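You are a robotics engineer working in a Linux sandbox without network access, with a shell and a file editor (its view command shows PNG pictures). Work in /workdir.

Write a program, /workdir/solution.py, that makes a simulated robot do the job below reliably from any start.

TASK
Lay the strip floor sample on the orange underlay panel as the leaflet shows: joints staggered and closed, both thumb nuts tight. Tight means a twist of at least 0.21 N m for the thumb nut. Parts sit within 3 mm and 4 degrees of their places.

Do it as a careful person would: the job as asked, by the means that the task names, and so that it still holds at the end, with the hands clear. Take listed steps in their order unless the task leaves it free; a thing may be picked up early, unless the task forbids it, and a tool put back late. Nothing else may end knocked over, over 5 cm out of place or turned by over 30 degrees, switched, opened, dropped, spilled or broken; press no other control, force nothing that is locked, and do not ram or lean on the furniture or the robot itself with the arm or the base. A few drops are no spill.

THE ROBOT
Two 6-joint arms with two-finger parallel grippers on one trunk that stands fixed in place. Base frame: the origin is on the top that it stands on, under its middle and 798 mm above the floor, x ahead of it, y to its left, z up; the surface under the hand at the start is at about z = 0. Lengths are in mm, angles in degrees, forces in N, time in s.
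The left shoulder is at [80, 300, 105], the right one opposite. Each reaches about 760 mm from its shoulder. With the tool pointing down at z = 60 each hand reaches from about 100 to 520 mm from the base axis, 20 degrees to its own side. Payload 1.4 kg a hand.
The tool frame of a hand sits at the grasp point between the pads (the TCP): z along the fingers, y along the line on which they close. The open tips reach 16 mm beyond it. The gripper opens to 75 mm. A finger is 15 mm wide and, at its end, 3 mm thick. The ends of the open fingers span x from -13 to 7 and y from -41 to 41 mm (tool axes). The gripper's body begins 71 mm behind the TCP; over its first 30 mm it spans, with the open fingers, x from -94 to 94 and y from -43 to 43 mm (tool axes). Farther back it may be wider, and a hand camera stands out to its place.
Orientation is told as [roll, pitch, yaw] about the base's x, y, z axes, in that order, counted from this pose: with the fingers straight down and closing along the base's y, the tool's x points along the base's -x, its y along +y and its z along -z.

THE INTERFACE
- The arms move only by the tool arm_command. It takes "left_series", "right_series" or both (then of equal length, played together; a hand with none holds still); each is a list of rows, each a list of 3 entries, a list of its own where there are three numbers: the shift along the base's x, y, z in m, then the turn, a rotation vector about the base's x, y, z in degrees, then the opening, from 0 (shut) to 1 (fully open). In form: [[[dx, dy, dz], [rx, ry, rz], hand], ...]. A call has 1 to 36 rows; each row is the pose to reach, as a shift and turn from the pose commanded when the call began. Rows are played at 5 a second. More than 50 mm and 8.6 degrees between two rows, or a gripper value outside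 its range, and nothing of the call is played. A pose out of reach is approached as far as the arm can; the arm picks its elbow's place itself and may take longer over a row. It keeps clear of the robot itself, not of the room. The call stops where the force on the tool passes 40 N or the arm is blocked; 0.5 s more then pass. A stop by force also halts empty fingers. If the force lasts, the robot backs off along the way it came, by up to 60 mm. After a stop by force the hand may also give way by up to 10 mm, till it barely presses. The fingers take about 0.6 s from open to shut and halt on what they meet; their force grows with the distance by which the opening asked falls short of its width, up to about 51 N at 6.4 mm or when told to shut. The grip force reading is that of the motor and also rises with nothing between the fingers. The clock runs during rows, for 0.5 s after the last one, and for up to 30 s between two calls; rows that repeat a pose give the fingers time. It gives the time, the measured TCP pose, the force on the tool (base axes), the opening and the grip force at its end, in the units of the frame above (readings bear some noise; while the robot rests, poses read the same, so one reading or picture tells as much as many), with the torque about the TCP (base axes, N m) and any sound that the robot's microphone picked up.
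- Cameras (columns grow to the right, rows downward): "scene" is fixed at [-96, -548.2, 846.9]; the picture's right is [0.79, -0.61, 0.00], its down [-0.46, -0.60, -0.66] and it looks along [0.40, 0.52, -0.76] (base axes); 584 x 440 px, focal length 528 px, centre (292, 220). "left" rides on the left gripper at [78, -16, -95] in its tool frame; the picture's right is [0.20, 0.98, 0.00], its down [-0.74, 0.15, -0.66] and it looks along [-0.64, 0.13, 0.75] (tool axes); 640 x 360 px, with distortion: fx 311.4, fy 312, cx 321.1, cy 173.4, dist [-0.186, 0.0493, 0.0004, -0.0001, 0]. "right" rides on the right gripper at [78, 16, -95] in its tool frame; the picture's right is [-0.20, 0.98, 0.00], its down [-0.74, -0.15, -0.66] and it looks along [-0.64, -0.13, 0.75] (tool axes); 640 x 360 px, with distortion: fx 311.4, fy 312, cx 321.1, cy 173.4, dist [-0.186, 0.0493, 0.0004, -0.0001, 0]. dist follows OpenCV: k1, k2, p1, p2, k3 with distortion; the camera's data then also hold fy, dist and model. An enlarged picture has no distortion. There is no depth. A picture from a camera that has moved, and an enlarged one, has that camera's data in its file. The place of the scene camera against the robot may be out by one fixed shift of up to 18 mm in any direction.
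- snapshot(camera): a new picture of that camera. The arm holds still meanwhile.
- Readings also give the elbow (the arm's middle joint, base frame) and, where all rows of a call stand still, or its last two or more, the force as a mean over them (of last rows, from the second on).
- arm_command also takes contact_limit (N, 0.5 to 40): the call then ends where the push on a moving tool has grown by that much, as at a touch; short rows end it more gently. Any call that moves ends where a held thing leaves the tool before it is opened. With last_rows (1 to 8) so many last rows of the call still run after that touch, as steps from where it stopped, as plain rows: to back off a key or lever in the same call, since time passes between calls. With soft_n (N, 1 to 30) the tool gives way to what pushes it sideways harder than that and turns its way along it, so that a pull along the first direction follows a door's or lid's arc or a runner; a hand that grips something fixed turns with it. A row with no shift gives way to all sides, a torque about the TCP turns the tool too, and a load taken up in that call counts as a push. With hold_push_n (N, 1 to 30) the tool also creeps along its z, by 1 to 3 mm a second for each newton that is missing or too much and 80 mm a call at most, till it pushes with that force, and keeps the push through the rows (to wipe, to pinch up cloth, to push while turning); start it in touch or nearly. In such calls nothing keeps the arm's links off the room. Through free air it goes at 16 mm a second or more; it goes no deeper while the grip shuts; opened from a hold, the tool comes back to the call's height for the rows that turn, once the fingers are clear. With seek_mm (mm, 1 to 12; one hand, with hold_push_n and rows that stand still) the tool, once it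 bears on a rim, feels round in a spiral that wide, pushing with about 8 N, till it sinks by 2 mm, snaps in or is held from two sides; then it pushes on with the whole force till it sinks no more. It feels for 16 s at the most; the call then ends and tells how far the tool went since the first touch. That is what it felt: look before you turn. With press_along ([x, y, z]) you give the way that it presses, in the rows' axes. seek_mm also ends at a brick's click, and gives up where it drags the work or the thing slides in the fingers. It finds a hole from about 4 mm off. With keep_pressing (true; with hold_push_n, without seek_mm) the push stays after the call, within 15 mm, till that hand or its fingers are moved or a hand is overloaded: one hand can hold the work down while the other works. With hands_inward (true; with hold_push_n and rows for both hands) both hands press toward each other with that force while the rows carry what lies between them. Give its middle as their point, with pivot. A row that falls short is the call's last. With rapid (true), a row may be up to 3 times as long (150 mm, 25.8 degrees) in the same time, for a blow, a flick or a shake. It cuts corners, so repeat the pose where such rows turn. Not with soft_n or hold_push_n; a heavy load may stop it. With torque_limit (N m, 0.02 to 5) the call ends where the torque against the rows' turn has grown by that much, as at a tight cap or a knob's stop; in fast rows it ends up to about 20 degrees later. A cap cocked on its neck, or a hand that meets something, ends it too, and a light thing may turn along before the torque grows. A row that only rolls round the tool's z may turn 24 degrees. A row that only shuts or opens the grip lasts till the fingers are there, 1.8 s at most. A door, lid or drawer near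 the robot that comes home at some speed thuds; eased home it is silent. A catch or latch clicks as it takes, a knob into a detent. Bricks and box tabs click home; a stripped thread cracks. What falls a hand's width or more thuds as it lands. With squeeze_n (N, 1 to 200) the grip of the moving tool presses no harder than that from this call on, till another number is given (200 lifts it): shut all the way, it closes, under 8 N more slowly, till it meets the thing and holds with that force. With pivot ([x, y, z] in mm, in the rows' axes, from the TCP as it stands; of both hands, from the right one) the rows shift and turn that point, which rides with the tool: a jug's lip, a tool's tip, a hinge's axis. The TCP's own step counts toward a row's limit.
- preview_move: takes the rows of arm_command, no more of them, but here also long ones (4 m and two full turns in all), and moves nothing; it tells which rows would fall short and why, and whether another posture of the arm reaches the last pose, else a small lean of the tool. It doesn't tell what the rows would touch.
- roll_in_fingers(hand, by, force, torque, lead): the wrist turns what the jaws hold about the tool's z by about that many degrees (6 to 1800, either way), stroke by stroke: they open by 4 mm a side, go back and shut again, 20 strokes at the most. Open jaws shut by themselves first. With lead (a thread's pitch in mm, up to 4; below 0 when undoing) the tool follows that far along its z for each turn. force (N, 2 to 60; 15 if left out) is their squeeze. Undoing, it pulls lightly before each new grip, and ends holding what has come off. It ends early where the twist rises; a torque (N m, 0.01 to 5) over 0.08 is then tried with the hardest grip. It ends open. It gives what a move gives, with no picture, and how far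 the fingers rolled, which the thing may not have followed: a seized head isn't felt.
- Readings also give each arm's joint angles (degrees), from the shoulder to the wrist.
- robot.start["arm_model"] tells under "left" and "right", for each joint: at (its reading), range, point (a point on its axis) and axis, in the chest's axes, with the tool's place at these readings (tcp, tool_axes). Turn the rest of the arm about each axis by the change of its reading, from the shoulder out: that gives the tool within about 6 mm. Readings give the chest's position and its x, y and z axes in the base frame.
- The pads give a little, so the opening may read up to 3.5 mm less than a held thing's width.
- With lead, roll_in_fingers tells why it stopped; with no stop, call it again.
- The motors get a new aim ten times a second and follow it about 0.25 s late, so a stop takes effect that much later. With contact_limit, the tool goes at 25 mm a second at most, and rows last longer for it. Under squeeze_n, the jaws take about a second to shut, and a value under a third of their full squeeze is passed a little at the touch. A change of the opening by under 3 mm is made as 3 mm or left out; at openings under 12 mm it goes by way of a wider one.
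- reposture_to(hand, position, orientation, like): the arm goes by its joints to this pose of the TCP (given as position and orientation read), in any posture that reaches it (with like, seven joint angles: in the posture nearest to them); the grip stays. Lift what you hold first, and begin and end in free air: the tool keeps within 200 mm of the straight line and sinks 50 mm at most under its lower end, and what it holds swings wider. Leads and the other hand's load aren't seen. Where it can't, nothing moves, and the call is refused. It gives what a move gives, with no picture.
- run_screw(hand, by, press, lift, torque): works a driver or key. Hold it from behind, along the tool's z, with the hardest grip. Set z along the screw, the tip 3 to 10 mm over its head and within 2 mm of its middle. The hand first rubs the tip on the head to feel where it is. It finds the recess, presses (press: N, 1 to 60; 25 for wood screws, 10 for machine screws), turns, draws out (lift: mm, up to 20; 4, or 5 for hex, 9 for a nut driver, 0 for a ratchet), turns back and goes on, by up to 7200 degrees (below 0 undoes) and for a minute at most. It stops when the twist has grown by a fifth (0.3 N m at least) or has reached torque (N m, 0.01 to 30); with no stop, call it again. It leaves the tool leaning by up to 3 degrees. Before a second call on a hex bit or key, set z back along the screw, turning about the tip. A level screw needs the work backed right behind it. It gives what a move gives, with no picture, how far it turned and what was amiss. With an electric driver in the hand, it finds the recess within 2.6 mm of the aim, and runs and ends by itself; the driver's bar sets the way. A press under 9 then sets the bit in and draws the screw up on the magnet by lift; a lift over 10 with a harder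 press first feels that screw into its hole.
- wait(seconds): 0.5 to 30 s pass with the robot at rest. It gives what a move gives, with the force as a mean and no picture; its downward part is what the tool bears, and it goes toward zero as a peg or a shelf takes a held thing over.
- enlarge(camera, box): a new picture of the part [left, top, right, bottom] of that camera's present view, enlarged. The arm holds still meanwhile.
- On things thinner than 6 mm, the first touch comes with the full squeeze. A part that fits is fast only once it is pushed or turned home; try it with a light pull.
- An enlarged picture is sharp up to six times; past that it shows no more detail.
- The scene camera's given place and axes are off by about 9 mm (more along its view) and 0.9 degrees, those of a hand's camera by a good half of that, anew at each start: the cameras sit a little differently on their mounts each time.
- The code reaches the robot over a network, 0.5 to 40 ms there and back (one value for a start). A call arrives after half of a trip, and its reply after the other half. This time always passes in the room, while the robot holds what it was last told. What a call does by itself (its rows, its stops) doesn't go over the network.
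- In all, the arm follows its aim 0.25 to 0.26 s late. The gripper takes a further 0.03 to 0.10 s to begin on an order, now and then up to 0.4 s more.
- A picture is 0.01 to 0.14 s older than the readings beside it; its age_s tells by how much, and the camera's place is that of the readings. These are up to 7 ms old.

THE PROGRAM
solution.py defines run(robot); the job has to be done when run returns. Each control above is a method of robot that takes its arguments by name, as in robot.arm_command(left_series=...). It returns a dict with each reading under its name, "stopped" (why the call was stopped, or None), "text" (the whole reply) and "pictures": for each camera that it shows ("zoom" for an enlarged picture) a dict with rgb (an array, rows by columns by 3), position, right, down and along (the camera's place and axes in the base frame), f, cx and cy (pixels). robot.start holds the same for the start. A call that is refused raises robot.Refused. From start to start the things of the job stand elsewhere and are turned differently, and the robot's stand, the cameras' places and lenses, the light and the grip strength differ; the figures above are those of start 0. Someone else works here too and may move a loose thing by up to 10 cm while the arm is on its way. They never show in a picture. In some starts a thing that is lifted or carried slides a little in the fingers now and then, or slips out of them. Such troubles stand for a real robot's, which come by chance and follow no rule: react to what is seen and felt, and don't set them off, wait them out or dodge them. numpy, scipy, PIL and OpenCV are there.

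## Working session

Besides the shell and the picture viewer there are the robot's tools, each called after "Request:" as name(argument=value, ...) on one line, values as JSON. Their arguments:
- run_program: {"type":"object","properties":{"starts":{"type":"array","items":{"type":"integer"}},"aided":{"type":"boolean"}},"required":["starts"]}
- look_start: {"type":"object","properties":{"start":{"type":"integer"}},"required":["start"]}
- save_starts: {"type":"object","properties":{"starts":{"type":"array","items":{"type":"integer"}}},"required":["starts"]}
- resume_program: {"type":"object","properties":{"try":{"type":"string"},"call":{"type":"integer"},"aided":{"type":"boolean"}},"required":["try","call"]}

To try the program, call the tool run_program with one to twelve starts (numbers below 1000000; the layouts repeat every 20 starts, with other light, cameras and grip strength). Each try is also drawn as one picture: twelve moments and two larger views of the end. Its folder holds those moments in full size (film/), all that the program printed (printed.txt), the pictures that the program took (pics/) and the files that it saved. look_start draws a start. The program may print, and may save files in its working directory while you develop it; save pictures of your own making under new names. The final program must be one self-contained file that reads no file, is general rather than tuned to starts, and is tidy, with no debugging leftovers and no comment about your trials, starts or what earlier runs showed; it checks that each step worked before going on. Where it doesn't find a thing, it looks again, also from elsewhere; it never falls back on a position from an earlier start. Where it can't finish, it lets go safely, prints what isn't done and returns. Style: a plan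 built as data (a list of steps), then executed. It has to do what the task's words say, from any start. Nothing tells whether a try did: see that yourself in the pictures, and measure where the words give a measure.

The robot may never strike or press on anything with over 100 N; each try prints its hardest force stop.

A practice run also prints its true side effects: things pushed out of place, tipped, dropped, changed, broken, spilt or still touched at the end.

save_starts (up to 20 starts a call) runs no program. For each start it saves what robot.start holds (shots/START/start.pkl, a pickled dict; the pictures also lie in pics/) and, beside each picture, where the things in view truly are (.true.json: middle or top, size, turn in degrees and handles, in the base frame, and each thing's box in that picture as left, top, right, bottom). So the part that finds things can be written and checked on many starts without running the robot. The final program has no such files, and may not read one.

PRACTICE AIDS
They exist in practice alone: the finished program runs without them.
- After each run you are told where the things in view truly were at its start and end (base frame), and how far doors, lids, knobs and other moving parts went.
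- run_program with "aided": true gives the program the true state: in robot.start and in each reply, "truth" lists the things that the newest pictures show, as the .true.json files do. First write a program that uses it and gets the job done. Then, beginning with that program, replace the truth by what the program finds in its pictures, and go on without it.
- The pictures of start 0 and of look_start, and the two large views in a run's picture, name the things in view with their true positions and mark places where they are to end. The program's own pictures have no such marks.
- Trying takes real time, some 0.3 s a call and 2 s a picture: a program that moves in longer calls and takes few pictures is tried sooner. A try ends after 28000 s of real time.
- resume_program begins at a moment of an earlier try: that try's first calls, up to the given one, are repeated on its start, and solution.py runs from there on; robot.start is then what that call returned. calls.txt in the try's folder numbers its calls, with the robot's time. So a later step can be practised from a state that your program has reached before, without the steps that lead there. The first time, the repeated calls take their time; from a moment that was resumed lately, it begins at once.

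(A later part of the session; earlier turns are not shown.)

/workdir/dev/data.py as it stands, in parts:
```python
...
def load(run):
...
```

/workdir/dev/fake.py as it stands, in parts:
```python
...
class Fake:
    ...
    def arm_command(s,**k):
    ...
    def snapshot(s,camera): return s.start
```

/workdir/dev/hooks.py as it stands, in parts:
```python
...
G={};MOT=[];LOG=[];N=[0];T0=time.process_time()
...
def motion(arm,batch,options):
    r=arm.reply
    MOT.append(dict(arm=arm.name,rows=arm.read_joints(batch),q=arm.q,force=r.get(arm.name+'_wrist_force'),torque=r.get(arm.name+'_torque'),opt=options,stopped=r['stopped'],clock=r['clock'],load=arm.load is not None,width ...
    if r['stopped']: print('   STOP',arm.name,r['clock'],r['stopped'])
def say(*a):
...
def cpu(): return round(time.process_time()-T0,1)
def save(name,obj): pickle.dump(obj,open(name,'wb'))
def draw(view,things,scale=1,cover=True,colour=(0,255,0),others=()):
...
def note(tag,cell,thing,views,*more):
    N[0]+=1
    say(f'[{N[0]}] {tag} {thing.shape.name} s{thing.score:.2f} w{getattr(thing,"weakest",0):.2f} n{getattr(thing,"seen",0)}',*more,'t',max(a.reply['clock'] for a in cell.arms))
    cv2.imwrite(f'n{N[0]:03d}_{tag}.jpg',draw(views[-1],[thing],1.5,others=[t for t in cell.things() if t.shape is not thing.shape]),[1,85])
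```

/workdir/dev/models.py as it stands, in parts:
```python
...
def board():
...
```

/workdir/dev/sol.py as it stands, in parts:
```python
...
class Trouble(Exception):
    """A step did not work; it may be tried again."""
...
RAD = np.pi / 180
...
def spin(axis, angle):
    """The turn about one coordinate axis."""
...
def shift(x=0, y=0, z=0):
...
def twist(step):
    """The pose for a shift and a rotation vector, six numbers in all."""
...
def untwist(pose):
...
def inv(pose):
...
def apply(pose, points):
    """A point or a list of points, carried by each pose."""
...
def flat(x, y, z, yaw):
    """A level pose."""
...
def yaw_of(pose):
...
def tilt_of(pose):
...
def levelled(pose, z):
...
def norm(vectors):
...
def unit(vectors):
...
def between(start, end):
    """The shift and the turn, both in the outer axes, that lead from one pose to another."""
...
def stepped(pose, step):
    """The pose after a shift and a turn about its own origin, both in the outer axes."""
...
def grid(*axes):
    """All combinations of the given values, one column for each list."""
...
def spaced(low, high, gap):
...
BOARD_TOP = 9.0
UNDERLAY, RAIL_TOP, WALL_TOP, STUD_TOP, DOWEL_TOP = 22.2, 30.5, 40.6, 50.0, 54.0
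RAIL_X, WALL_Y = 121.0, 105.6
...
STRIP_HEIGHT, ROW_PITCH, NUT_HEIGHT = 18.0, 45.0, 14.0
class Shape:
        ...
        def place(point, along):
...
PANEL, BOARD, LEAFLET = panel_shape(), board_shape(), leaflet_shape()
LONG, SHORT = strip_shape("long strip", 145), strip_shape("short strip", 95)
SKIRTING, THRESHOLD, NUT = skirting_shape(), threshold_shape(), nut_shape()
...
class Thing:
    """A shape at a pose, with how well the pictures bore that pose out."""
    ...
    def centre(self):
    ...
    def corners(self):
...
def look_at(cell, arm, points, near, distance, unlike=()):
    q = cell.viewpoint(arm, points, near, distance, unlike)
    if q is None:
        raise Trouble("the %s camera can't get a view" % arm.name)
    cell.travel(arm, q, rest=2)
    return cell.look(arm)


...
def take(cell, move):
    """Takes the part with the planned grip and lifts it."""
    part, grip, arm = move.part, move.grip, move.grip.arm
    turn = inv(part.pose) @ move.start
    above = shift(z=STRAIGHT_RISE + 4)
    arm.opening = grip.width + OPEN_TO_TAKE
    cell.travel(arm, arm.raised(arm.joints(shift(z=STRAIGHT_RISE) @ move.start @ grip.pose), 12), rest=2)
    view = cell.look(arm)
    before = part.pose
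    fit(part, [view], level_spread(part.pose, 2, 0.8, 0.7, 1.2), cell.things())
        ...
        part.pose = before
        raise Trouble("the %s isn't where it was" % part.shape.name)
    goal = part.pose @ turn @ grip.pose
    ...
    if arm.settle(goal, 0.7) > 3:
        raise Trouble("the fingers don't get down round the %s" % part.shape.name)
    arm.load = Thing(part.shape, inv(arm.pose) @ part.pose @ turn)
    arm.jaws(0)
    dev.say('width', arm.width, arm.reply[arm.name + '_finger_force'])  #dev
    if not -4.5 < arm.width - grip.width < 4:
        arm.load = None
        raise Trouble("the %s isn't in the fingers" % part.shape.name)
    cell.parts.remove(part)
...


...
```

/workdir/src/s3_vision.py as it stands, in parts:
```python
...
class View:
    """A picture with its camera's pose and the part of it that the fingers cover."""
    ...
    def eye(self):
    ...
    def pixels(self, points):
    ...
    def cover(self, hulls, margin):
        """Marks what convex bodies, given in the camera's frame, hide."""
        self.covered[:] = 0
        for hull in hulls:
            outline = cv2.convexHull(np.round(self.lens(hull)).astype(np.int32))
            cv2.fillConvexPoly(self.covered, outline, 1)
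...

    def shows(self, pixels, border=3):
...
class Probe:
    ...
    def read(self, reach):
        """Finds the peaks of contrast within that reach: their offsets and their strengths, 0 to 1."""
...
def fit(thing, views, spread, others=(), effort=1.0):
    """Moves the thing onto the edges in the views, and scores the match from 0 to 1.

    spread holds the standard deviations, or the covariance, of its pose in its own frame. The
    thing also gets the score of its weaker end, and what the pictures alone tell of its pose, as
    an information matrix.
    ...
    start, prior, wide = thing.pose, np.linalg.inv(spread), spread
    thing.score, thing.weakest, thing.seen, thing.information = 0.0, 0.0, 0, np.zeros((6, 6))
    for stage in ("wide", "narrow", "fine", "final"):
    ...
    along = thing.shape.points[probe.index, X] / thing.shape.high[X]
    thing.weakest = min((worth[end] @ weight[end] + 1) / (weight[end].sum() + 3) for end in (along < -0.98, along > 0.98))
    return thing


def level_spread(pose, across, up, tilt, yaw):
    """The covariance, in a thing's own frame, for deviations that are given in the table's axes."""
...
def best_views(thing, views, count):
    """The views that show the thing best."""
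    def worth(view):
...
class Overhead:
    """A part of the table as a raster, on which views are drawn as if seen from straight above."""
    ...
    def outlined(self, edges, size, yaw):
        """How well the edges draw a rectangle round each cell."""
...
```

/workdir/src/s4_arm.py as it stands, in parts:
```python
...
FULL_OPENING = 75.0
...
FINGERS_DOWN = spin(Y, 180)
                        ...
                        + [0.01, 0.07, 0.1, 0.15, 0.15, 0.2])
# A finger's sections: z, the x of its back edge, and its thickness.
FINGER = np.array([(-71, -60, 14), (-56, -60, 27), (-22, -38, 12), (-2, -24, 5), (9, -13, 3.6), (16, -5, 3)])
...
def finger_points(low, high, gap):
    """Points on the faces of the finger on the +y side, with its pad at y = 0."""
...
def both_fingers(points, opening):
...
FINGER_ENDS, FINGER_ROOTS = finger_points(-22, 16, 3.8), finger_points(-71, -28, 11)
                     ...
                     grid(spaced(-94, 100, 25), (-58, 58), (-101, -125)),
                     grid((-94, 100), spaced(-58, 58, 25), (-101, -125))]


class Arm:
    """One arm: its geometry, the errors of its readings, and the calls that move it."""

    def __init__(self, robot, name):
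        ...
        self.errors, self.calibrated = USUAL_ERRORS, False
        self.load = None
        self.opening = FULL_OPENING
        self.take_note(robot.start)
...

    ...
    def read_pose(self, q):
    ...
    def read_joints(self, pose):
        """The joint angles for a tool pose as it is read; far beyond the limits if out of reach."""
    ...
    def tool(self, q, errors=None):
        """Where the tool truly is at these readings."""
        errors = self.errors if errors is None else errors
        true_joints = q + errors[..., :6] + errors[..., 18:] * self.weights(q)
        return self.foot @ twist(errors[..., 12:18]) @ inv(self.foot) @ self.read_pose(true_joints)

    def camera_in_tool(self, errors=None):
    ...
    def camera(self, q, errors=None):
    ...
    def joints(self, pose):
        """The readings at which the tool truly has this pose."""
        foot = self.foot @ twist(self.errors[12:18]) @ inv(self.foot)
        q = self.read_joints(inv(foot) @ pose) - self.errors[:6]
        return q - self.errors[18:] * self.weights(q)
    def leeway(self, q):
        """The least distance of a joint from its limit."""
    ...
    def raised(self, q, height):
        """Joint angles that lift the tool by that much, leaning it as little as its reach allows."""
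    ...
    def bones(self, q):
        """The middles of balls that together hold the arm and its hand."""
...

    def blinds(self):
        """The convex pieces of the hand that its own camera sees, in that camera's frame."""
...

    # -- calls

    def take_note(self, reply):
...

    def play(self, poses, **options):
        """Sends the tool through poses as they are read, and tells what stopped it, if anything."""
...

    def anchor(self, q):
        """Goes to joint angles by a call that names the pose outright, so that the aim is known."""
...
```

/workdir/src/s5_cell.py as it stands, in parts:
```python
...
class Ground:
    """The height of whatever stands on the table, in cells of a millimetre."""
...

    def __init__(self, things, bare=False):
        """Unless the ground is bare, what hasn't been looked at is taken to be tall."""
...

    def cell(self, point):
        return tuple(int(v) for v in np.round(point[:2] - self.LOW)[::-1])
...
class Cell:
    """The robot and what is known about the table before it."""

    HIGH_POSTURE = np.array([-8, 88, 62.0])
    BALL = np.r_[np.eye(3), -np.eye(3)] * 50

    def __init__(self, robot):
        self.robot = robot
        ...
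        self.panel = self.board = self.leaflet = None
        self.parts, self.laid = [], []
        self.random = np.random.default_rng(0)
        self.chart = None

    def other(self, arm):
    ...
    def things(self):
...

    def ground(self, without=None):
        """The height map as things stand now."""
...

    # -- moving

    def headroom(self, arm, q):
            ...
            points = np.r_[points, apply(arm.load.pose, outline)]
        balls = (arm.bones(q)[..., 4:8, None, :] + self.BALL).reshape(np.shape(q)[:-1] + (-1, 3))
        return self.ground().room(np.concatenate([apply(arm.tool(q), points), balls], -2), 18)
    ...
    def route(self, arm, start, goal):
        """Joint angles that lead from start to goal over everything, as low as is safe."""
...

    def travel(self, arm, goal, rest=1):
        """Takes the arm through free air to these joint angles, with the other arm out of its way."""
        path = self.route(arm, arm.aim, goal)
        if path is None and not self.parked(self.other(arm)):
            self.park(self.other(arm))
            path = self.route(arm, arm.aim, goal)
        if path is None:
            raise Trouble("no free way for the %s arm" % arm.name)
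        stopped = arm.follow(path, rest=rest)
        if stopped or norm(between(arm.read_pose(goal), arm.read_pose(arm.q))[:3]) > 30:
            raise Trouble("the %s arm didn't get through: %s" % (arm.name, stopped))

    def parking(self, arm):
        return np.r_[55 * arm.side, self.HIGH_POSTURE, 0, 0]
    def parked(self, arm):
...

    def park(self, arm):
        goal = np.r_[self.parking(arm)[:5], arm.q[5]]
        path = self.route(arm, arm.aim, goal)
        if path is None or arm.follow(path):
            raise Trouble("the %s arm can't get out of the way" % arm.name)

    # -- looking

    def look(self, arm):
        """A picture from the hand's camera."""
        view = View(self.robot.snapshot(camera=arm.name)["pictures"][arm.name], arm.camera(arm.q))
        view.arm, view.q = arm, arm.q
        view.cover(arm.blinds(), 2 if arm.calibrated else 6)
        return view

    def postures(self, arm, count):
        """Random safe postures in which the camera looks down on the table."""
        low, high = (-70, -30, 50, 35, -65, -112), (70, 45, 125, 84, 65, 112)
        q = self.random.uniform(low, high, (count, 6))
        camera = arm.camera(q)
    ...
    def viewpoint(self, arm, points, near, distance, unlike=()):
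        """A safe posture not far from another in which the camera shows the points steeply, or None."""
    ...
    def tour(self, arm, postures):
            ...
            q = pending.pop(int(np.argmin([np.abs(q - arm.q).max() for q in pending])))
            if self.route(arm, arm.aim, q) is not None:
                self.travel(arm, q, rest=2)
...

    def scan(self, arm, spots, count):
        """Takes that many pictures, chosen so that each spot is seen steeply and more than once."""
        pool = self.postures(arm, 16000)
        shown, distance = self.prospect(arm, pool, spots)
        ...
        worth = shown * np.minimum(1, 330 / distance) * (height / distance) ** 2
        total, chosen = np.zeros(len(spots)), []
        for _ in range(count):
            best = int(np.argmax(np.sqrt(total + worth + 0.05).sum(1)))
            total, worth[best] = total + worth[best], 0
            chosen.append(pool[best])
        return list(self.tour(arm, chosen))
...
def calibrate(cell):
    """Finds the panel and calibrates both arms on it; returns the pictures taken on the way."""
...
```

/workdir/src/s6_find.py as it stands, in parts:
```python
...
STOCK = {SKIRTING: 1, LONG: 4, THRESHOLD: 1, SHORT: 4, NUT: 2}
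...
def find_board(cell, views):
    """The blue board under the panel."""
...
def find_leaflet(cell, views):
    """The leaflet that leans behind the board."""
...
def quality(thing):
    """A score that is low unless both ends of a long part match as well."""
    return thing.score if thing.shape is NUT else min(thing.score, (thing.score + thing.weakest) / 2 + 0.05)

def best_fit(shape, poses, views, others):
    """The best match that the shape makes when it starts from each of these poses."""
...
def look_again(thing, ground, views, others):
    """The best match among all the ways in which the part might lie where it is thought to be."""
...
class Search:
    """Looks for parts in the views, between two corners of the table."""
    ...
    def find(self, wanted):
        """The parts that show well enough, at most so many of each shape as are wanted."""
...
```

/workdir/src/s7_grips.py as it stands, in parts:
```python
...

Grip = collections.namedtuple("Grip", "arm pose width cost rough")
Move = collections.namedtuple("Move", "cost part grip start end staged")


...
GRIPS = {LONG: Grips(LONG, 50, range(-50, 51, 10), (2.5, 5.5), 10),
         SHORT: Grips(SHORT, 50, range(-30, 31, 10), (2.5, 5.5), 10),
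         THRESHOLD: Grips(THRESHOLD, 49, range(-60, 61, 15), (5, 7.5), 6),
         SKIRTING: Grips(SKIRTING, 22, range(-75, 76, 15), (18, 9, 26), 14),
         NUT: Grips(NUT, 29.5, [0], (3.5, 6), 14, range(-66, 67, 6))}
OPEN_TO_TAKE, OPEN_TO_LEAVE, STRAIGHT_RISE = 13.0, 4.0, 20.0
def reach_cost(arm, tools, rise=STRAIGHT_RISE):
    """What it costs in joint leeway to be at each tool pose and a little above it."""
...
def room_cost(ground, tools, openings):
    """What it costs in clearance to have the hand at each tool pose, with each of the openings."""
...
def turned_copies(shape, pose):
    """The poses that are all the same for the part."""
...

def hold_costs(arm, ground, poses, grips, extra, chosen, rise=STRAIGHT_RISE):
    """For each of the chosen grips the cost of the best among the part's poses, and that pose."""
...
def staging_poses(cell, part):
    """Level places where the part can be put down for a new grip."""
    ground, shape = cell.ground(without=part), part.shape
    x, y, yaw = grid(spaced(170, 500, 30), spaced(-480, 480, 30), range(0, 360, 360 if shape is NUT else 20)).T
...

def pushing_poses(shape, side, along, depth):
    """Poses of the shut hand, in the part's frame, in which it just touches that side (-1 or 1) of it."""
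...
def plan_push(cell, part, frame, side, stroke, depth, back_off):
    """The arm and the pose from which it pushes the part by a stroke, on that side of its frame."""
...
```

```bash
cd /workdir; python3 - <<'E'
p='src/s3_vision.py';s=open(p).read()
s=s.replace("thing.score, thing.weakest, thing.seen, thing.information = 0.0, 0.0, 0, np.zeros((6, 6))","thing.score, thing.ends, thing.seen, thing.information = 0.0, [0.0], 0, np.zeros((6, 6))")
s=s.replace("thing.weakest = min((worth[end] @ weight[end] + 1) / (weight[end].sum() + 3) for end in (along < -0.98, along > 0.98))","thing.ends = [(worth[end] @ weight[end] + 1) / (weight[end].sum() + 3) for end in (along < -0.98, along > 0.98)]")
s=s.replace("the score of its weaker end,","the scores of its two ends,")
s=s.replace('''        self.covered[:] = 0
        for hull in hulls:
''','''        self.covered[:] = 0
        for hull in (hull for hull in hulls if hull[:, Z].max() > 20):
''')
assert 'thing.ends = [(' in s
open(p,'w').write(s)

p='src/s4_arm.py';s=open(p).read()
s=s.replace('''# A finger's sections''','''# A dying shake of the joints, which leaves each in the middle of its friction's dead band.
SHAKE = np.outer((-1.0) ** np.arange(9) * np.linspace(1, 0, 9), (0.3, 0.5, -0.7, 0.6, 0.4, 0.4))
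# A finger's sections''')
s=s.replace('''        self.load = None
        self.opening''','''        self.drift = np.eye(4)
        self.load, self.grip_width = None, 0.0
        self.opening''')
s=s.replace("return self.foot @ twist(errors[..., 12:18]) @ inv(self.foot) @ self.read_pose(true_joints)","return self.drift @ self.foot @ twist(errors[..., 12:18]) @ inv(self.foot) @ self.read_pose(true_joints)")
s=s.replace("foot = self.foot @ twist(self.errors[12:18]) @ inv(self.foot)\n","foot = self.drift @ self.foot @ twist(self.errors[12:18]) @ inv(self.foot)\n")
s=s.replace('''        """Where the tool truly is at these readings."""''','''        """Where the tool truly is at these readings; drift is what the last close look added."""''')
a=s.index("    def blinds(self)");b=s.index("    # -- calls")
s=s[:a]+'''    def hand_hulls(self):
        """The convex pieces of the fingers and of their slide, in the tool's frame."""
        pieces = [finger_points(low, high, 100) for low, high in zip(FINGER[:-1, 0], FINGER[1:, 0])]
        hulls = [half for piece in pieces for half in np.split(both_fingers(piece, self.width), 2)]
        return hulls + [grid((-70, -5), (y, y + 22), (-56, -101)) for y in np.arange(-66, 66, 22)]

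    def blinds(self):
        """The pieces of the hand that its own camera sees, in that camera's frame."""
        return [apply(inv(self.camera_in_tool()), hull) for hull in self.hand_hulls()]

    def hulls(self, q):
        """Convex pieces that hold the whole arm."""
        return [apply(self.tool(q), hull) for hull in self.hand_hulls()] + list(self.bones(q)[:-1, None] + BALL)

'''+s[b:]
s=s.replace('''

class Arm:''','''BALL = unit(grid((-1, 0, 1), (-1, 0, 1), (-1, 0, 1))) * 50


class Arm:''').replace("spaced(-58, 58, 25), (-101, -125))]\n\nBALL","spaced(-58, 58, 25), (-101, -125))]\nBALL")
a=s.index("    def play(self");b=s.index("    def anchor(self")
s=s[:a]+'''    def play(self, joints, openings=None, **options):
        """Sends the arm through rows of joint angles, and tells what stopped it, if anything."""
        openings = np.broadcast_to(self.opening if openings is None else openings, len(joints))
        for first in range(0, len(joints), 36):
            batch = joints[first:first + 36]
            steps = between(self.read_pose(self.aim), self.read_pose(batch))
            rows = [[(step[:3] / 1000).tolist(), step[3:].tolist(), float(opening / FULL_OPENING)]
                    for step, opening in zip(steps, openings[first:])]
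            self.take_note(self.robot.arm_command(**{self.name + "_series": rows}, **options))
            self.aim = self.q if self.reply["stopped"] else batch[-1]
            dev.motion(self, batch, options)  #dev
            if self.load and self.width < self.grip_width - 6:
                name, self.load = self.load.shape.name, None
                raise Trouble("the %s slipped out of the fingers" % name)
            if self.reply["stopped"]:
                return self.reply["stopped"]
        return None

    def rows(self, path, speed, turn_rate=40.0):
        """Rows that go along finely spaced joint angles at a speed in mm/s."""
        poses = self.read_pose(path)
        steps = between(poses[:-1], poses[1:])
        rows = np.r_[0, np.cumsum(np.maximum(norm(steps[:, :3]) / speed, norm(steps[:, 3:]) / turn_rate)) * 5]
        marks = np.linspace(0, rows[-1], int(rows[-1]) + 2)[1:]
        return np.stack([np.interp(marks, rows, column) for column in path.T], -1)

    def follow(self, path, speed=220.0, ending=np.zeros((0, 6))):
        """Goes along a path of joint angles, and then through offsets from its end."""
        rows = self.rows(np.r_[[self.aim], path], speed)
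        stopped = self.play(np.r_[rows, rows[-1] + ending])
        if stopped:
            raise Trouble("the %s arm was stopped: %s" % (self.name, stopped))

    def line(self, start, goal):
        """The joint angles on the straight way between two true poses."""
        step = between(start, goal)
        shares = np.linspace(0, 1, int(max(norm(step[:3]) / 3, norm(step[3:]) / 2)) + 2)
        path = self.joints(stepped(start, shares[:, None] * step))
        if self.leeway(path).min() < min(-1, self.leeway(self.q) - 1):
            raise Trouble("the way is out of the %s arm's reach" % self.name)
        return path

    def glide(self, goal, speed=70.0, shake=0.0):
        """Takes the tool straight to a true pose, and returns by how much it misses it."""
        self.follow(self.line(self.pose, goal)[1:], speed, SHAKE * shake if shake else SHAKE[-1:])
        dev.say('   glide', self.name, between(self.pose, goal), self.reply[self.name + '_wrist_force'])  #dev
        return between(self.pose, goal)

    def settle(self, goal, tolerance=0.5, speed=70.0):
        """Glides to a true pose and makes up for sag and friction; returns by how much it misses it."""
        miss = self.glide(goal, speed, 1)
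        for _ in range(2):
            if tolerance < norm(miss[:3]) < 4:
                self.follow([self.aim + self.joints(goal) - self.q], speed, SHAKE * 0.9)
                miss = between(self.pose, goal)
                dev.say('   settle', self.name, miss)  #dev
        return miss

    def lift(self, height):
        self.follow(np.linspace(self.q, self.raised(self.q, height), 12)[1:], 90)

    def jaws(self, opening, **options):
        self.opening = min(opening, FULL_OPENING)
        self.play(np.tile(self.aim, (2, 1)), **options)

'''+s[b:]
open(p,'w').write(s)

p='src/s5_cell.py';s=open(p).read()
a=s.index("    def __init__(self, things, bare=False)");b=s.index("    def cell(self, point)")
s=s[:a]+'''    def __init__(self, things, bare=False, least=0):
        """Unless the ground is bare, what lies away from the things of the job is taken to be tall."""
        heights = np.zeros(self.HIGH - self.LOW, np.float32)
        if not bare:
            self.assume(heights, things)
        for thing in things:
            for box in thing.shape.boxes:
                self.draw(heights, apply(thing.pose, box), thing.pose[:3, :3])
        self.maps = {0: np.maximum(heights, least)}

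    def assume(self, heights, things):
        known = {thing.shape: thing for thing in things}
        heights[:] = 55
        for thing in things:
            margin = {BOARD: (120, 100, 0), LEAFLET: 0}.get(thing.shape, 45)
            outline = apply(thing.pose, grid(*zip(thing.shape.low - margin, thing.shape.high + margin)))
            cv2.fillConvexPoly(heights, cv2.convexHull(np.array([self.cell(point) for point in outline])), 0)
        if LEAFLET not in known:
            foot = known[BOARD].pose[X, 3] + 205 if BOARD in known else 530
            np.maximum(heights, np.clip((self.XS - foot) * 2.3, 0, 280), out=heights, casting="unsafe")
        heights[np.hypot(self.XS, self.YS) < 55] = 1000

'''+s[b:]
s=s.replace('''    BALL = np.r_[np.eye(3), -np.eye(3)] * 50

''','\n').replace("HIGH_POSTURE = np.array([-8, 88, 62.0])\n\n\n","HIGH_POSTURE = np.array([-8, 88, 62.0])\n\n")
s=s.replace("+ self.BALL)","+ BALL[::2])")
s=s.replace('''        self.parts, self.laid = [], []
''','''        self.parts, self.laid = [], []
        self.sure, self.watcher = False, None
''')
a=s.index("    def ground(self, without=None)");b=s.index("    # -- moving")
s=s[:a]+'''    def ground(self):
        """The height map as things stand now; while their places are in doubt, all of it is tall."""
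        key = self.sure, np.round([thing.pose for thing in self.things()], 1).tobytes()
        if self.chart is None or self.chart[0] != key:
            self.chart = key, Ground(self.things(), least=0 if self.sure else 90)
        return self.chart[1]

    def ground_without(self, part):
        """The height map with the part lifted off."""
        return Ground([Thing(part.shape, shift(z=-200) @ part.pose) if thing is part else thing for thing in self.things()])

    def move_panel(self, pose):
        """Takes note of where the panel is, with all that is laid on it."""
        change = levelled(pose, BOARD_TOP) @ inv(self.panel.pose)
        for thing in [self.panel] + self.laid:
            thing.pose = change @ thing.pose

'''+s[b:]
a=s.index("    def travel(self");b=s.index("    def parking(self")
s=s[:a]+'''    def travel(self, arm, goal, rest=1):
        """Takes the arm through free air to these joint angles, with the other arm out of its way."""
        if self.watcher is None:
            self.park(self.other(arm))
        path = self.route(arm, arm.q, goal)
        if path is None:
            raise Trouble("no free way for the %s arm" % arm.name)
        arm.follow(path, ending=np.zeros((rest, 6)))
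        if norm(between(arm.read_pose(goal), arm.read_pose(arm.q))[:3]) > 30:
            raise Trouble("the %s arm didn't get through" % arm.name)

'''+s[b:]
a=s.index("    def park(self");b=s.index("    def postures(self")
s=s[:a]+'''    def park(self, arm):
        if not self.parked(arm):
            arm.drift = np.eye(4)
            path = self.route(arm, arm.q, np.r_[self.parking(arm)[:5], arm.q[5]])
            if path is None:
                raise Trouble("the %s arm can't get out of the way" % arm.name)
            arm.follow(path)

    # -- looking

    def look(self, arm):
        """A picture from the hand's camera."""
        view = View(self.robot.snapshot(camera=arm.name)["pictures"][arm.name], arm.camera(arm.q))
        view.arm, view.q, other = arm, arm.q, self.other(arm)
        hulls = [] if self.parked(other) else [apply(inv(view.pose), hull) for hull in other.hulls(other.q)]
        view.cover(arm.blinds() + hulls, 2 if arm.calibrated else 6)
        return view

'''+s[b:]
s=s.replace("if self.route(arm, arm.aim, q) is not None:","if self.route(arm, arm.q, q) is not None:")
s=s.replace('''    def scan(self, arm, spots, count):
        """Takes that many pictures, chosen so that each spot is seen steeply and more than once."""
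''','''    def scan(self, arm, spots, count, earlier=()):
        """Takes that many pictures, chosen so that each spot is seen steeply and more than once."""
        self.park(self.other(arm))
''')
s=s.replace('''        total, chosen = np.zeros(len(spots)), []
''','''        total, chosen = np.zeros(len(spots)), []
        for view in earlier:
            distance = norm(spots - view.eye)
            total += view.shows(view.pixels(spots)) * np.minimum(1, 330 / distance) * (view.eye[Z] / distance) ** 2
''')
open(p,'w').write(s)

p='src/s6_find.py';s=open(p).read()
s=s.replace("(thing.score + thing.weakest) / 2","(thing.score + min(thing.ends)) / 2")
s+='''

def sight_panel(cell, views, pose, spread, others=()):
    """The panel fitted from a pose, with what is laid on it standing in the way."""
    laid = [Thing(thing.shape, pose @ inv(cell.panel.pose) @ thing.pose) for thing in cell.laid]
    return fit(Thing(PANEL, pose), views, spread, laid + cell.parts + list(others))


def refind_panel(cell, views):
    """Looks for the panel where it was, then round about; tells whether it was found."""
    views, spread = best_views(cell.panel, views, 6), (3, 3, 0.5, 0.1, 0.1, 1)
    panel = sight_panel(cell, views, cell.panel.pose, spread)
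    if panel.score < 0.62:
        middle, yaw = cell.panel.centre, yaw_of(cell.panel.pose)
        overhead = Overhead(middle - 330, middle + 330, 3)
        edges = overhead.edges(views, BOARD_TOP + np.array([0, UNDERLAY, RAIL_TOP, WALL_TOP]))
        near = np.hypot(overhead.xs - middle[X], overhead.ys - middle[Y]) < 150
        peaks = overhead.peaks(lambda turn: overhead.outlined(edges, (262, 255), turn),
                               yaw + np.arange(-45, 45, 1.5), 8, near, (12, 12))
        tries = [sight_panel(cell, views, flat(x, y, BOARD_TOP, turn + quarter), (5, 5, 0.5, 0.1, 0.1, 1.5))
                 for _, x, y, turn in peaks for quarter in (0, -90, 90)]
        panel = sight_panel(cell, views, max(tries + [panel], key=lambda panel: panel.score).pose, spread)
    dev.note('refind', cell, panel, views, untwist(inv(cell.panel.pose) @ panel.pose))  #dev
    if panel.score > 0.55:
        cell.move_panel(panel.pose)
    return panel.score > 0.55


def missing_parts(cell):
    known = collections.Counter(thing.shape for thing in cell.parts + cell.laid + [arm.load for arm in cell.arms] if thing)
    return {shape: count - known[shape] for shape, count in STOCK.items() if count > known[shape]}


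def take_stock(cell, views=()):
    """Finds where the panel and all loose parts are now, looking again while something is missing."""
    cell.sure, views, fresh = False, list(views), not views
    for arm in cell.arms:
        arm.drift = np.eye(4)
    middle = cell.board.centre
    low, high = np.array([110, middle[Y] - 600, 0]), middle + (370, 600, 0)
    for attempt in range(4):
        for arm in cell.arms:
            spots = grid(spaced(140, middle[X] + 270, 40), spaced(-60, 500, 40) * arm.side + middle[Y], [15])
            views += cell.scan(arm, spots, 5 if fresh and not attempt else 2, views)
        if not refind_panel(cell, views):
            continue
        known, cell.parts = cell.parts, []
        for part in known:
            seen = best_fit(part.shape, [part.pose], views, cell.things() + [other for other in known if other is not part])
            if quality(seen) > 0.56:
                cell.parts.append(seen)
        if missing_parts(cell):
            cell.parts += Search(cell, views, low, high, fresh or attempt > 0).find(missing_parts(cell))
        dev.say('stock', [(p.shape.name[:3], *p.centre.round().tolist(), round(yaw_of(p.pose)), round(quality(p), 2)) for p in cell.parts])  #dev
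        if not missing_parts(cell):
            break
    else:
        if not refind_panel(cell, views):
            raise Trouble("the panel is not to be found")
    cell.sure = True


def survey(cell):
    """Calibrates the arms and finds everything on the table."""
    views = calibrate(cell)
    for _ in range(3):
        cell.board = find_board(cell, views)
        if cell.board:
            cell.leaflet = find_leaflet(cell, views)
            return take_stock(cell, views)
        for arm in cell.arms:
            views += cell.scan(arm, grid(spaced(130, 680, 50), spaced(-150, 620, 50) * arm.side, [15]), 3, views)
    raise Trouble("the work board is not to be found")
'''
open(p,'w').write(s)

p='src/s7_grips.py';s=open(p).read()
s=s.replace('''Grip = collections.namedtuple("Grip", "arm pose width cost rough")
Move = collections.namedtuple("Move", "cost part grip start end staged")
''','''# A move takes a part with the tool at a pose in the part's frame, to its goal or to a new grip.
Move = collections.namedtuple("Move", "cost part arm grip width staged")
''')
a=s.index("def hold_costs(");b=s.index("def pushing_poses(")
s=s[:a]+'''def hold_costs(arm, ground, tools, openings, rise=STRAIGHT_RISE):
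    cost = reach_cost(arm, tools, rise)
    near = np.isfinite(cost)
    if near.any():
        cost[near] += room_cost(ground, tools[near], openings)
    return cost


def staging_poses(ground, shape):
    """Level places where a part can be put down for a new grip."""
    x, y, yaw = grid(spaced(170, 500, 30), spaced(-480, 480, 30), range(0, 360, 30 if shape is NUT else 20)).T
    reach = shape.high + (4, 4, 0)
    spots = apply(flat(x, y, 0, yaw), grid(spaced(-reach[X], reach[X], 15), spaced(-reach[Y], reach[Y], 15), [0]))
    floor = ground.heights(spots).min(-1)
    levels = np.array([0, BOARD_TOP, BOARD_TOP + UNDERLAY, BOARD_TOP + UNDERLAY + STRIP_HEIGHT])
    free = (ground.heights(spots, 10).max(-1) < floor + 1.5) & (np.abs(floor[:, None] - levels).min(-1) < 1.5)
    return flat(x, y, floor, yaw)[free]


class Planner:
    """Finds the cheapest way to bring a part to a goal: in one move, or by way of a new grip."""

    def __init__(self, cell, shape, goal, ground):
        self.cell, self.shape, self.grips = cell, shape, GRIPS[shape]
        self.goals, self.ground = turned_copies(shape, goal), ground
        self.laying = {arm: np.full(len(self.grips.cost), np.inf) for arm in cell.arms}
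        for arm, costs in self.laying.items():
            costs[~self.grips.rough] = self.laying_costs(arm, self.grips.poses[~self.grips.rough]).min(0)

    def laying_costs(self, arm, grips):
        openings = self.grips.width + np.array([0, OPEN_TO_LEAVE])
        rise = 8 if self.shape is NUT else STRAIGHT_RISE
        return hold_costs(arm, self.ground, self.goals[:, None] @ grips, openings, rise)

    def taking(self, arm, part, ground):
        """The cost of each grip on the part where it lies, and each grip in the frame of its pose."""
        grips = turned_copies(self.shape, np.eye(4))[:, None] @ self.grips.poses
        costs = hold_costs(arm, ground, part.pose @ grips, self.grips.width + np.array([0, OPEN_TO_TAKE]))
        return costs.min(0) + self.grips.cost, grips[costs.argmin(0), np.arange(costs.shape[1])]

    def shortlist(self, costs):
        """The numbers of the cheapest grip and of a few others that differ from it."""
        costs, chosen = costs.copy(), []
        while len(chosen) < 5 and np.isfinite(costs).any():
            chosen.append(int(costs.argmin()))
            costs[norm(between(self.grips.poses[chosen[-1]], self.grips.poses)[:, 3:]) < 14] = np.inf
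        return chosen

    def stages(self, ground):
        """The places for a new grip, and what it costs to go on from each."""
        stages = staging_poses(ground, self.shape)
        onward = np.full(len(stages), 60.0)
        for arm, laying in self.laying.items():
            for number in self.shortlist(laying + self.grips.cost):
                tools = stages @ self.grips.poses[number]
                onward = np.minimum(onward, reach_cost(arm, tools, 35) + laying[number] + self.grips.cost[number])
        if self.shape is NUT:
            onward = np.full(len(stages), 3.0)
        return stages, onward + stages[:, Z, 3] / 30 + norm(stages[:, :2, 3] - self.cell.panel.centre[:2] * 0.85) / 250

    def best_stage(self, arm, grip, ground, stages, onward):
        """The cost of the best place to leave a part that is held so, and the part's pose there."""
        if self.shape is NUT:
            grip = spin(Z, -np.arctan2(-grip[X, Y], grip[Y, Y]) / RAD) @ grip
            pitch = np.arctan2(-grip[X, Z], -grip[Z, Z]) / RAD
            relief = np.clip(pitch, -30, 30) - pitch
            stages = stages @ shift(z=9 * abs(np.sin(relief * RAD))) @ spin(Y, relief)
            onward = onward + abs(relief) / 8
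        costs = reach_cost(arm, stages @ grip, 35) + onward
        near = np.argsort(costs)[:40]
        costs = costs[near] + room_cost(ground, stages[near] @ grip, self.grips.width + np.array([0, OPEN_TO_TAKE]))
        return costs.min(), stages[near[costs.argmin()]] @ grip

    def best_move(self, parts):
        moves, options = [Move(np.inf, parts[0], None, None, 0, True)], []
        for part in parts:
            ground = self.cell.ground_without(part)
            for arm in self.cell.arms:
                costs, grips = self.taking(arm, part, ground)
                best = np.argmin(costs + self.laying[arm])
                moves.append(Move(costs[best] + self.laying[arm][best], part, arm, grips[best], self.grips.width, False))
                options += [(costs[number], part, arm, grips[number], ground) for number in self.shortlist(costs)]
        if min(move.cost for move in moves) > 11 and options:
            stages = self.stages(self.cell.ground_without(min(options, key=lambda option: option[0])[1]))
            for cost, part, arm, grip, ground in sorted(options, key=lambda option: option[0])[:10]:
                moves.append(Move(7 + cost + self.best_stage(arm, grip, ground, *stages)[0], part, arm, grip,
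                                  self.grips.width, True))
        return min(moves, key=lambda move: move.cost)


'''+s[b:]
s=s.replace("cell.ground(without=part)","cell.ground_without(part)")
open(p,'w').write(s)
E
cat > src/s8_skills.py <<'E'
# ---------------------------------------------------------------- handling parts

def outline_points(thing):
    low, high = thing.shape.low, thing.shape.high
    return apply(thing.pose, grid(spaced(low[X], high[X], 25), (low[Y], high[Y]), [high[Z]]))


def look_at(cell, arm, points, near, distance, unlike=()):
    arm.opening, arm.drift = FULL_OPENING, np.eye(4)
    q = cell.viewpoint(arm, points, near, distance, unlike)
    if q is None:
        raise Trouble("the %s camera can't get a view" % arm.name)
    cell.travel(arm, q, rest=2)
    return cell.look(arm)


def register(cell, view, others=()):
    """Corrects the view's pose so that it has the panel in its known place; returns the correction."""
    panel = sight_panel(cell, [view], cell.panel.pose, (1.5, 1.5, 0.8, 0.25, 0.25, 0.4), others)
    if panel.score < 0.6:
        panel = max(panel, sight_panel(cell, [view], cell.panel.pose, (4, 4, 1, 0.3, 0.3, 1.2), others),
                    key=lambda panel: panel.score)
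    dev.note('panel', cell, panel, [view], untwist(inv(cell.panel.pose) @ panel.pose))  #dev
    if panel.score < 0.5:
        raise Trouble("the panel isn't where it was")
    correction = cell.panel.pose @ inv(panel.pose)
    view.pose = correction @ view.pose
    return correction


def inspect(cell, part, arm, near):
    """Fits a loose part anew to close views from two sides."""
    ground = Ground([cell.panel, cell.board] + cell.laid, bare=True)
    others, views = [thing for thing in cell.things() if thing is not part], []
    for _ in range(2):
        views.append(look_at(cell, arm, outline_points(part), near, 140 + part.shape.radius * 0.8, views))
    found = max(look_again(part, ground, views, others), best_fit(part.shape, [part.pose], views, others), key=quality)
    dev.note('inspect', cell, found, views, untwist(inv(part.pose) @ found.pose))  #dev
    if quality(found) < 0.55:
        raise Trouble("the %s isn't where it was" % part.shape.name)
    part.pose = found.pose
    return views


def take(cell, move):
    """Takes the part with the planned grip and lifts it."""
    part, arm = move.part, move.arm
    arm.opening = move.width + OPEN_TO_TAKE
    cell.travel(arm, arm.raised(arm.joints(shift(z=STRAIGHT_RISE) @ part.pose @ move.grip), 14), rest=2)
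    view = cell.look(arm)
    seen = fit(Thing(part.shape, part.pose), [view], level_spread(part.pose, 1.8, 0.6, 0.5, 0.8),
               [thing for thing in cell.things() if thing is not part])
    dev.note('last', cell, seen, [view], untwist(inv(part.pose) @ seen.pose))  #dev
    if seen.score < 0.5:
        raise Trouble("the %s isn't where it was" % part.shape.name)
    goal = seen.pose @ move.grip
    arm.glide(shift(z=STRAIGHT_RISE - 1) @ goal)
    if norm(arm.settle(goal, 1.2)[:3]) > 3:
        raise Trouble("the fingers don't get down round the %s" % part.shape.name)
    arm.jaws(0)
    dev.say('width', arm.width, arm.reply[arm.name + '_finger_force'])  #dev
    if not -4.5 < arm.width - move.width < 4:
        raise Trouble("the %s isn't in the fingers" % part.shape.name)
    arm.load, arm.grip_width = Thing(part.shape, inv(arm.pose) @ seen.pose), move.width
    cell.parts.remove(part)
    arm.glide(shift(z=STRAIGHT_RISE) @ goal)


def measure_load(cell, arm, views):
    """Finds how the part sits in the fingers, and returns where it is."""
    shape, expected = arm.load.shape, arm.pose @ arm.load.pose

    def merit(thing):
        return thing.score if shape is NUT else min(thing.score, max(thing.ends) + 0.1)

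    held = fit(Thing(shape, expected), views, (2, 1, 1.5, 1.5, 2, 1), cell.laid, 1.5)
    if merit(held) < 0.65:
        tries = [fit(Thing(shape, arm.pose @ spin(Y, turn) @ arm.load.pose), views, (7, 1, 4, 4, 4, 2), cell.laid, 2)
                 for turn in (0, -9, 9, -20, 20)]
        held = max([held] + tries, key=merit)
    dev.note('held', cell, held, views, untwist(inv(expected) @ held.pose))  #dev
    if held.score < 0.45:
        raise Trouble("the %s can't be made out in the fingers" % shape.name)
    arm.load = Thing(shape, inv(arm.pose) @ held.pose)
    return held.pose


def sight_load(cell, arm):
    """Finds the held part and the panel in the same pictures; returns the part's pose on the panel."""
    views = [cell.look(eye) for eye in (arm, cell.watcher) if eye]
    corrections = [register(cell, view, [Thing(arm.load.shape, arm.pose @ arm.load.pose)]) for view in views]
    arm.drift = corrections[0] @ arm.drift
    return inv(cell.panel.pose) @ measure_load(cell, arm, views)


def let_go(cell, arm, extra=OPEN_TO_LEAVE):
    """Opens the fingers and lifts them off the part, which then counts as loose."""
    part, arm.load = Thing(arm.load.shape, arm.pose @ arm.load.pose), None
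    cell.parts.append(part)
    arm.jaws(arm.grip_width + extra)
    rise = part.corners[:, Z].max() + 5 - apply(arm.pose, both_fingers(FINGER_ENDS, arm.width))[:, Z].min()
    arm.glide(shift(z=min(rise, STRAIGHT_RISE)) @ arm.pose)
    if rise > STRAIGHT_RISE:
        arm.lift(rise - STRAIGHT_RISE)
    return part


def put_down(cell, arm, planner):
    """Leaves the held part in a free, level place from which it can go on best."""
    stages = planner.stages(cell.ground())
    for _ in range(3):
        cost, tool = planner.best_stage(arm, inv(arm.load.pose), cell.ground(), *stages)
        if not np.isfinite(cost):
            break
        cell.travel(arm, arm.joints(shift(z=33) @ tool), rest=2)
        before = arm.load.pose
        measure_load(cell, arm, [cell.look(arm)])
        if norm(untwist(inv(before) @ arm.load.pose)) < 5:
            arm.settle(shift(z=0.5) @ tool @ before @ inv(arm.load.pose), 1.5, 50)
            return let_go(cell, arm, 9)
    raise Trouble("no place to put the %s down" % arm.load.shape.name)


def push(cell, part, frame, side, stroke, depth, back_off):
    """Pushes a part along the y axis of a frame with the shut fingers, and lifts them again."""
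    arm, touch = plan_push(cell, part, frame, side, stroke, depth, back_off)
    start, end = (frame @ shift(y=side * y) @ touch for y in (back_off, -stroke))
    arm.opening = 0
    cell.travel(arm, arm.joints(shift(z=STRAIGHT_RISE) @ start), rest=2)
    if norm(arm.settle(start, 1.2)[:3]) > 3:
        raise Trouble("the fingers don't get down beside the %s" % part.shape.name)
    arm.glide(end, 25, 0.8)
    arm.glide(shift(z=6) @ frame @ shift(y=side * (6 - stroke)) @ touch)
    arm.lift(STRAIGHT_RISE)
    return arm


def draw_nearer(cell, part):
    """Draws a part that lies too far out toward the nearer arm."""
    frame = levelled(part.pose, BOARD_TOP)
    foot = min((arm.foot[:3, 3] for arm in cell.arms), key=lambda foot: norm(foot - part.centre))
    side = -np.sign(apply(inv(frame), foot)[Y])
    if part.shape is NUT or tilt_of(part.pose) > 45 or norm(foot - part.centre) < 400:
        raise Trouble("no grip reaches the %s" % part.shape.name)
    push(cell, part, frame, side, 45, 2.5, 12)
    cell.parts.remove(part)
    raise Trouble("the %s had to be drawn nearer" % part.shape.name)


def fetch(cell, shape, goal):
    """Gets a part of that shape into a hand, held so that it can be laid at the goal; returns the arm."""
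    planner, inspected = Planner(cell, shape, goal, cell.ground()), None
    for _ in range(9):
        for arm in (arm for arm in cell.arms if arm.load):
            if np.isfinite(planner.laying_costs(arm, inv(arm.load.pose)[None]).min()):
                return arm, planner
            put_down(cell, arm, planner)
        parts = [part for part in cell.parts if part.shape is shape]
        if not parts:
            raise Trouble("no %s is to be found" % shape.name)
        move = planner.best_move([inspected] if inspected in parts else parts)
        dev.say('move', shape.name, move.arm and move.arm.name, round(move.cost, 1), move.staged, move.arm and untwist(move.grip @ inv(FINGERS_DOWN)))  #dev
        if move.arm is None and (inspected is None or len(parts) == 1):
            draw_nearer(cell, move.part)
        elif move.arm is None:
            inspected = None
        elif move.part is not inspected:
            inspect(cell, move.part, move.arm, move.arm.joints(move.part.pose @ move.grip))
            inspected = move.part
        else:
            take(cell, move)
            if move.staged:
                put_down(cell, move.arm, planner)
    raise Trouble("the %s can't be brought to its place" % shape.name)


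def carry(cell, shape, place):
    """Brings a part over its place on the panel, and measures it there; returns the arm."""
    for _ in range(3):
        arm, planner = fetch(cell, shape, cell.panel.pose @ place)
        costs = planner.laying_costs(arm, inv(arm.load.pose)[None])[:, 0]
        tool = planner.goals[costs.argmin()] @ inv(arm.load.pose)
        cell.travel(arm, arm.raised(arm.joints(shift(z=8) @ tool), 42), rest=2)
        sight_load(cell, arm)
        if np.isfinite(planner.laying_costs(arm, inv(arm.load.pose)[None]).min()):
            return arm
    raise Trouble("the %s keeps shifting in the fingers" % shape.name)


def holding_at(cell, arm, pose):
    """The tool's pose that holds the part at a pose on the panel."""
    return cell.panel.pose @ pose @ inv(arm.load.pose)


def sight_laid(cell, arm, part, spread):
    """Looks at a part on the panel from above, and returns its pose there."""
    points = np.r_[outline_points(part), outline_points(part), outline_points(cell.panel)]
    view = look_at(cell, arm, points, arm.q, 250)
    correction = register(cell, view)
    seen = fit(Thing(part.shape, part.pose), [view], spread, [thing for thing in cell.things() if thing is not part], 1.5)
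    dev.note('laid', cell, seen, [view], untwist(inv(part.pose) @ seen.pose))  #dev
    if seen.score < 0.5:
        raise Trouble("the %s doesn't lie as it should" % part.shape.name)
    pose = inv(cell.panel.pose) @ seen.pose
    if norm(untwist(inv(cell.panel.pose) @ correction @ cell.panel.pose)[[0, 1, 5]] * (1, 1, 2)) > 2:
        cell.move_panel(inv(correction) @ cell.panel.pose)
    part.pose = cell.panel.pose @ pose
    return pose


def accept(cell, part):
    cell.parts.remove(part)
    cell.laid.append(part)
E
cat > src/s9_job.py <<'E'
# ---------------------------------------------------------------- the steps of the job

SHORT_OF_HOME = 14.0


def set_strip_down(cell, shape, place):
    """Sets a strip down a little short of its place, and returns it and the arm."""
    start, inward = shift(y=-SHORT_OF_HOME) @ place, -np.sign(place[X, 3])
    arm = carry(cell, shape, start)
    for _ in range(3):
        if len(cell.laid) % 2:
            # Between the heights of the rail and of the row's first strip, it moves that one up to its rail.
            end = (inv(cell.panel.pose) @ cell.laid[-1].pose)[X, 3] - inward * (cell.laid[-1].shape.high[X] + shape.high[X])
            outside, inside = min(inward * (end - place[X, 3]), 1) - 2.5, 1.2
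        else:
            outside = inside = 1.5
        arm.glide(holding_at(cell, arm, shift(inward * outside, 0, STRAIGHT_RISE + 1) @ start))
        arm.settle(holding_at(cell, arm, shift(inward * outside, 0, 13) @ start), 0.8)
        if inside != outside:
            arm.glide(holding_at(cell, arm, shift(inward * inside, 0, 13) @ start), 20, 0.8)
        arm.glide(holding_at(cell, arm, shift(inward * inside) @ start), 30, 0.8)
        miss = untwist(inv(start) @ sight_load(cell, arm))
        dev.say('down at', miss)  #dev
        if miss[Z] + abs(miss[4]) * RAD * shape.high[X] < 3.5:
            strip = let_go(cell, arm)
            strip.pose = cell.panel.pose @ start @ flat(miss[X], miss[Y], 0, miss[5])
            return strip, arm
        arm.glide(shift(z=STRAIGHT_RISE - miss[Z]) @ arm.pose)
        sight_load(cell, arm)
    raise Trouble("the %s doesn't go down between its neighbours" % shape.name)


def lying_near(cell, shape, place, bounds):
    """A loose part of that shape that lies at the place within bounds on its six freedoms, or None."""
    for part in cell.parts:
        if part.shape is shape and (np.abs(untwist(inv(cell.panel.pose @ place) @ part.pose)) < bounds).all():
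            return part
    return None


def lay_strip(cell, shape, place):
    strip = lying_near(cell, shape, place, (6, 35, 2.5, 3, 3, 10))
    if not strip:
        strip, _ = set_strip_down(cell, shape, place)
    for beyond in (1.5, 2.5, 4, 6):
        offset = untwist(inv(cell.panel.pose @ place) @ strip.pose)
        frame = cell.panel.pose @ place @ shift(offset[X], offset[Y])
        arm = push(cell, strip, frame, -1, beyond - offset[Y], 6, 6)
        strip.pose = cell.panel.pose @ place @ shift(offset[X])
        miss = untwist(inv(place) @ sight_laid(cell, arm, strip, (1.5, 3, 0.15, 0.1, 0.1, 1)))
        dev.say('laid at', miss)  #dev
        if abs(miss[Y]) + abs(miss[5]) * RAD * shape.high[X] < 1.2:
            strip.pose = cell.panel.pose @ place @ shift(miss[X])
            return accept(cell, strip)
    raise Trouble("the joint of the %s doesn't close" % shape.name)


def recover(cell):
    """Lifts the hands clear after a mishap and looks at everything anew."""
    cell.watcher, cell.sure = None, False
    for arm in cell.arms:
        if not cell.parked(arm):
            if not arm.load and 8 < arm.width < FULL_OPENING - 4:
                arm.jaws(arm.width + OPEN_TO_LEAVE)
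            arm.lift(25)
    take_stock(cell)


Step = collections.namedtuple("Step", "name action shape place")


def make_plan():
    plan = []
    for row, (left, right) in enumerate([(LONG, SHORT), (SHORT, LONG)] * 2):
        y = WALL_Y - 25 - ROW_PITCH * row
        plan += [Step("row %d, left strip" % (row + 1), lay_strip, left, shift(left.high[X] - 120, y, UNDERLAY)),
                 Step("row %d, right strip" % (row + 1), lay_strip, right, shift(120 - right.high[X], y, UNDERLAY))]
    return plan


def carry_out(cell, step):
    for tries_left in range(5, -1, -1):
        try:
            return step.action(cell, step.shape, step.place)
        except Trouble as trouble:
            print("%s: %s" % (step.name, trouble))
            dev.say('TROUBLE', step.name, trouble)  #dev
            if not tries_left:
                raise
        recover(cell)


def run(robot):
    cell, plan = Cell(robot), make_plan()
    try:
        survey(cell)
        while plan:
            dev.say('STEP', plan[0].name)  #dev
            carry_out(cell, plan[0])
            del plan[0]
    except (Trouble, robot.Refused) as trouble:
        print("Stopped: %s. Not done: %s." % (trouble, "; ".join(step.name for step in plan)))
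    dev.finish(cell)  #dev
E
python3 - <<'E'
p='/workdir/dev/hooks.py';s=open(p).read()
s=s.replace("rows=arm.read_joints(batch)","rows=batch").replace('''w{getattr(thing,"weakest",0):.2f}''','''e{np.round(getattr(thing,"ends",0),2)}''')
s=s.replace("    if r['stopped']: print('   STOP',arm.name,r['clock'],r['stopped'])","    if r['stopped']: say('   STOP',arm.name,r['clock'],r['stopped'])")
s+='''
def truth(cell):
    g=G['g']
    r=cell.robot.snapshot(camera='scene');T=r.get('truth')
    if not T: return
    T=T['things'] if isinstance(T,dict) else T
    p=[t for t in T if t['name']=='underlay panel']
    if not p: return
    P=g['inv'](g['flat'](*p[0]['centre'][:2],9,p[0]['yaw']))
    for t in T:
        c=g['apply'](P,t['centre'])
        if abs(c[:2]).max()<130 and t['name'] not in('underlay panel','blue work board'): say('TRUE',t['name'],c.round(1),t['yaw']-p[0]['yaw'],t['tilt'])
def finish(cell):
    save('mot.pkl',MOT);print('cpu',cpu())
    for a in cell.arms:
        if not a.load: cell.park(a)
    truth(cell)
'''
open(p,'w').write(s)
E
cat > dev/lg <<'E'
#!/bin/bash
# lg run [pattern to drop]
d=$(ls -d /workdir/runs/*_start$1 | tail -1); grep -v -E "^(learn|spot|misses|leaflet|board|stock| +-?[0-9]|${2:-zzz})" $d/log.txt | sed -E 's/ +/ /g; s/\[ /[/g' | cut -c1-170
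E
chmod +x dev/lg; python3 build.py
```

```text
(no output)
```

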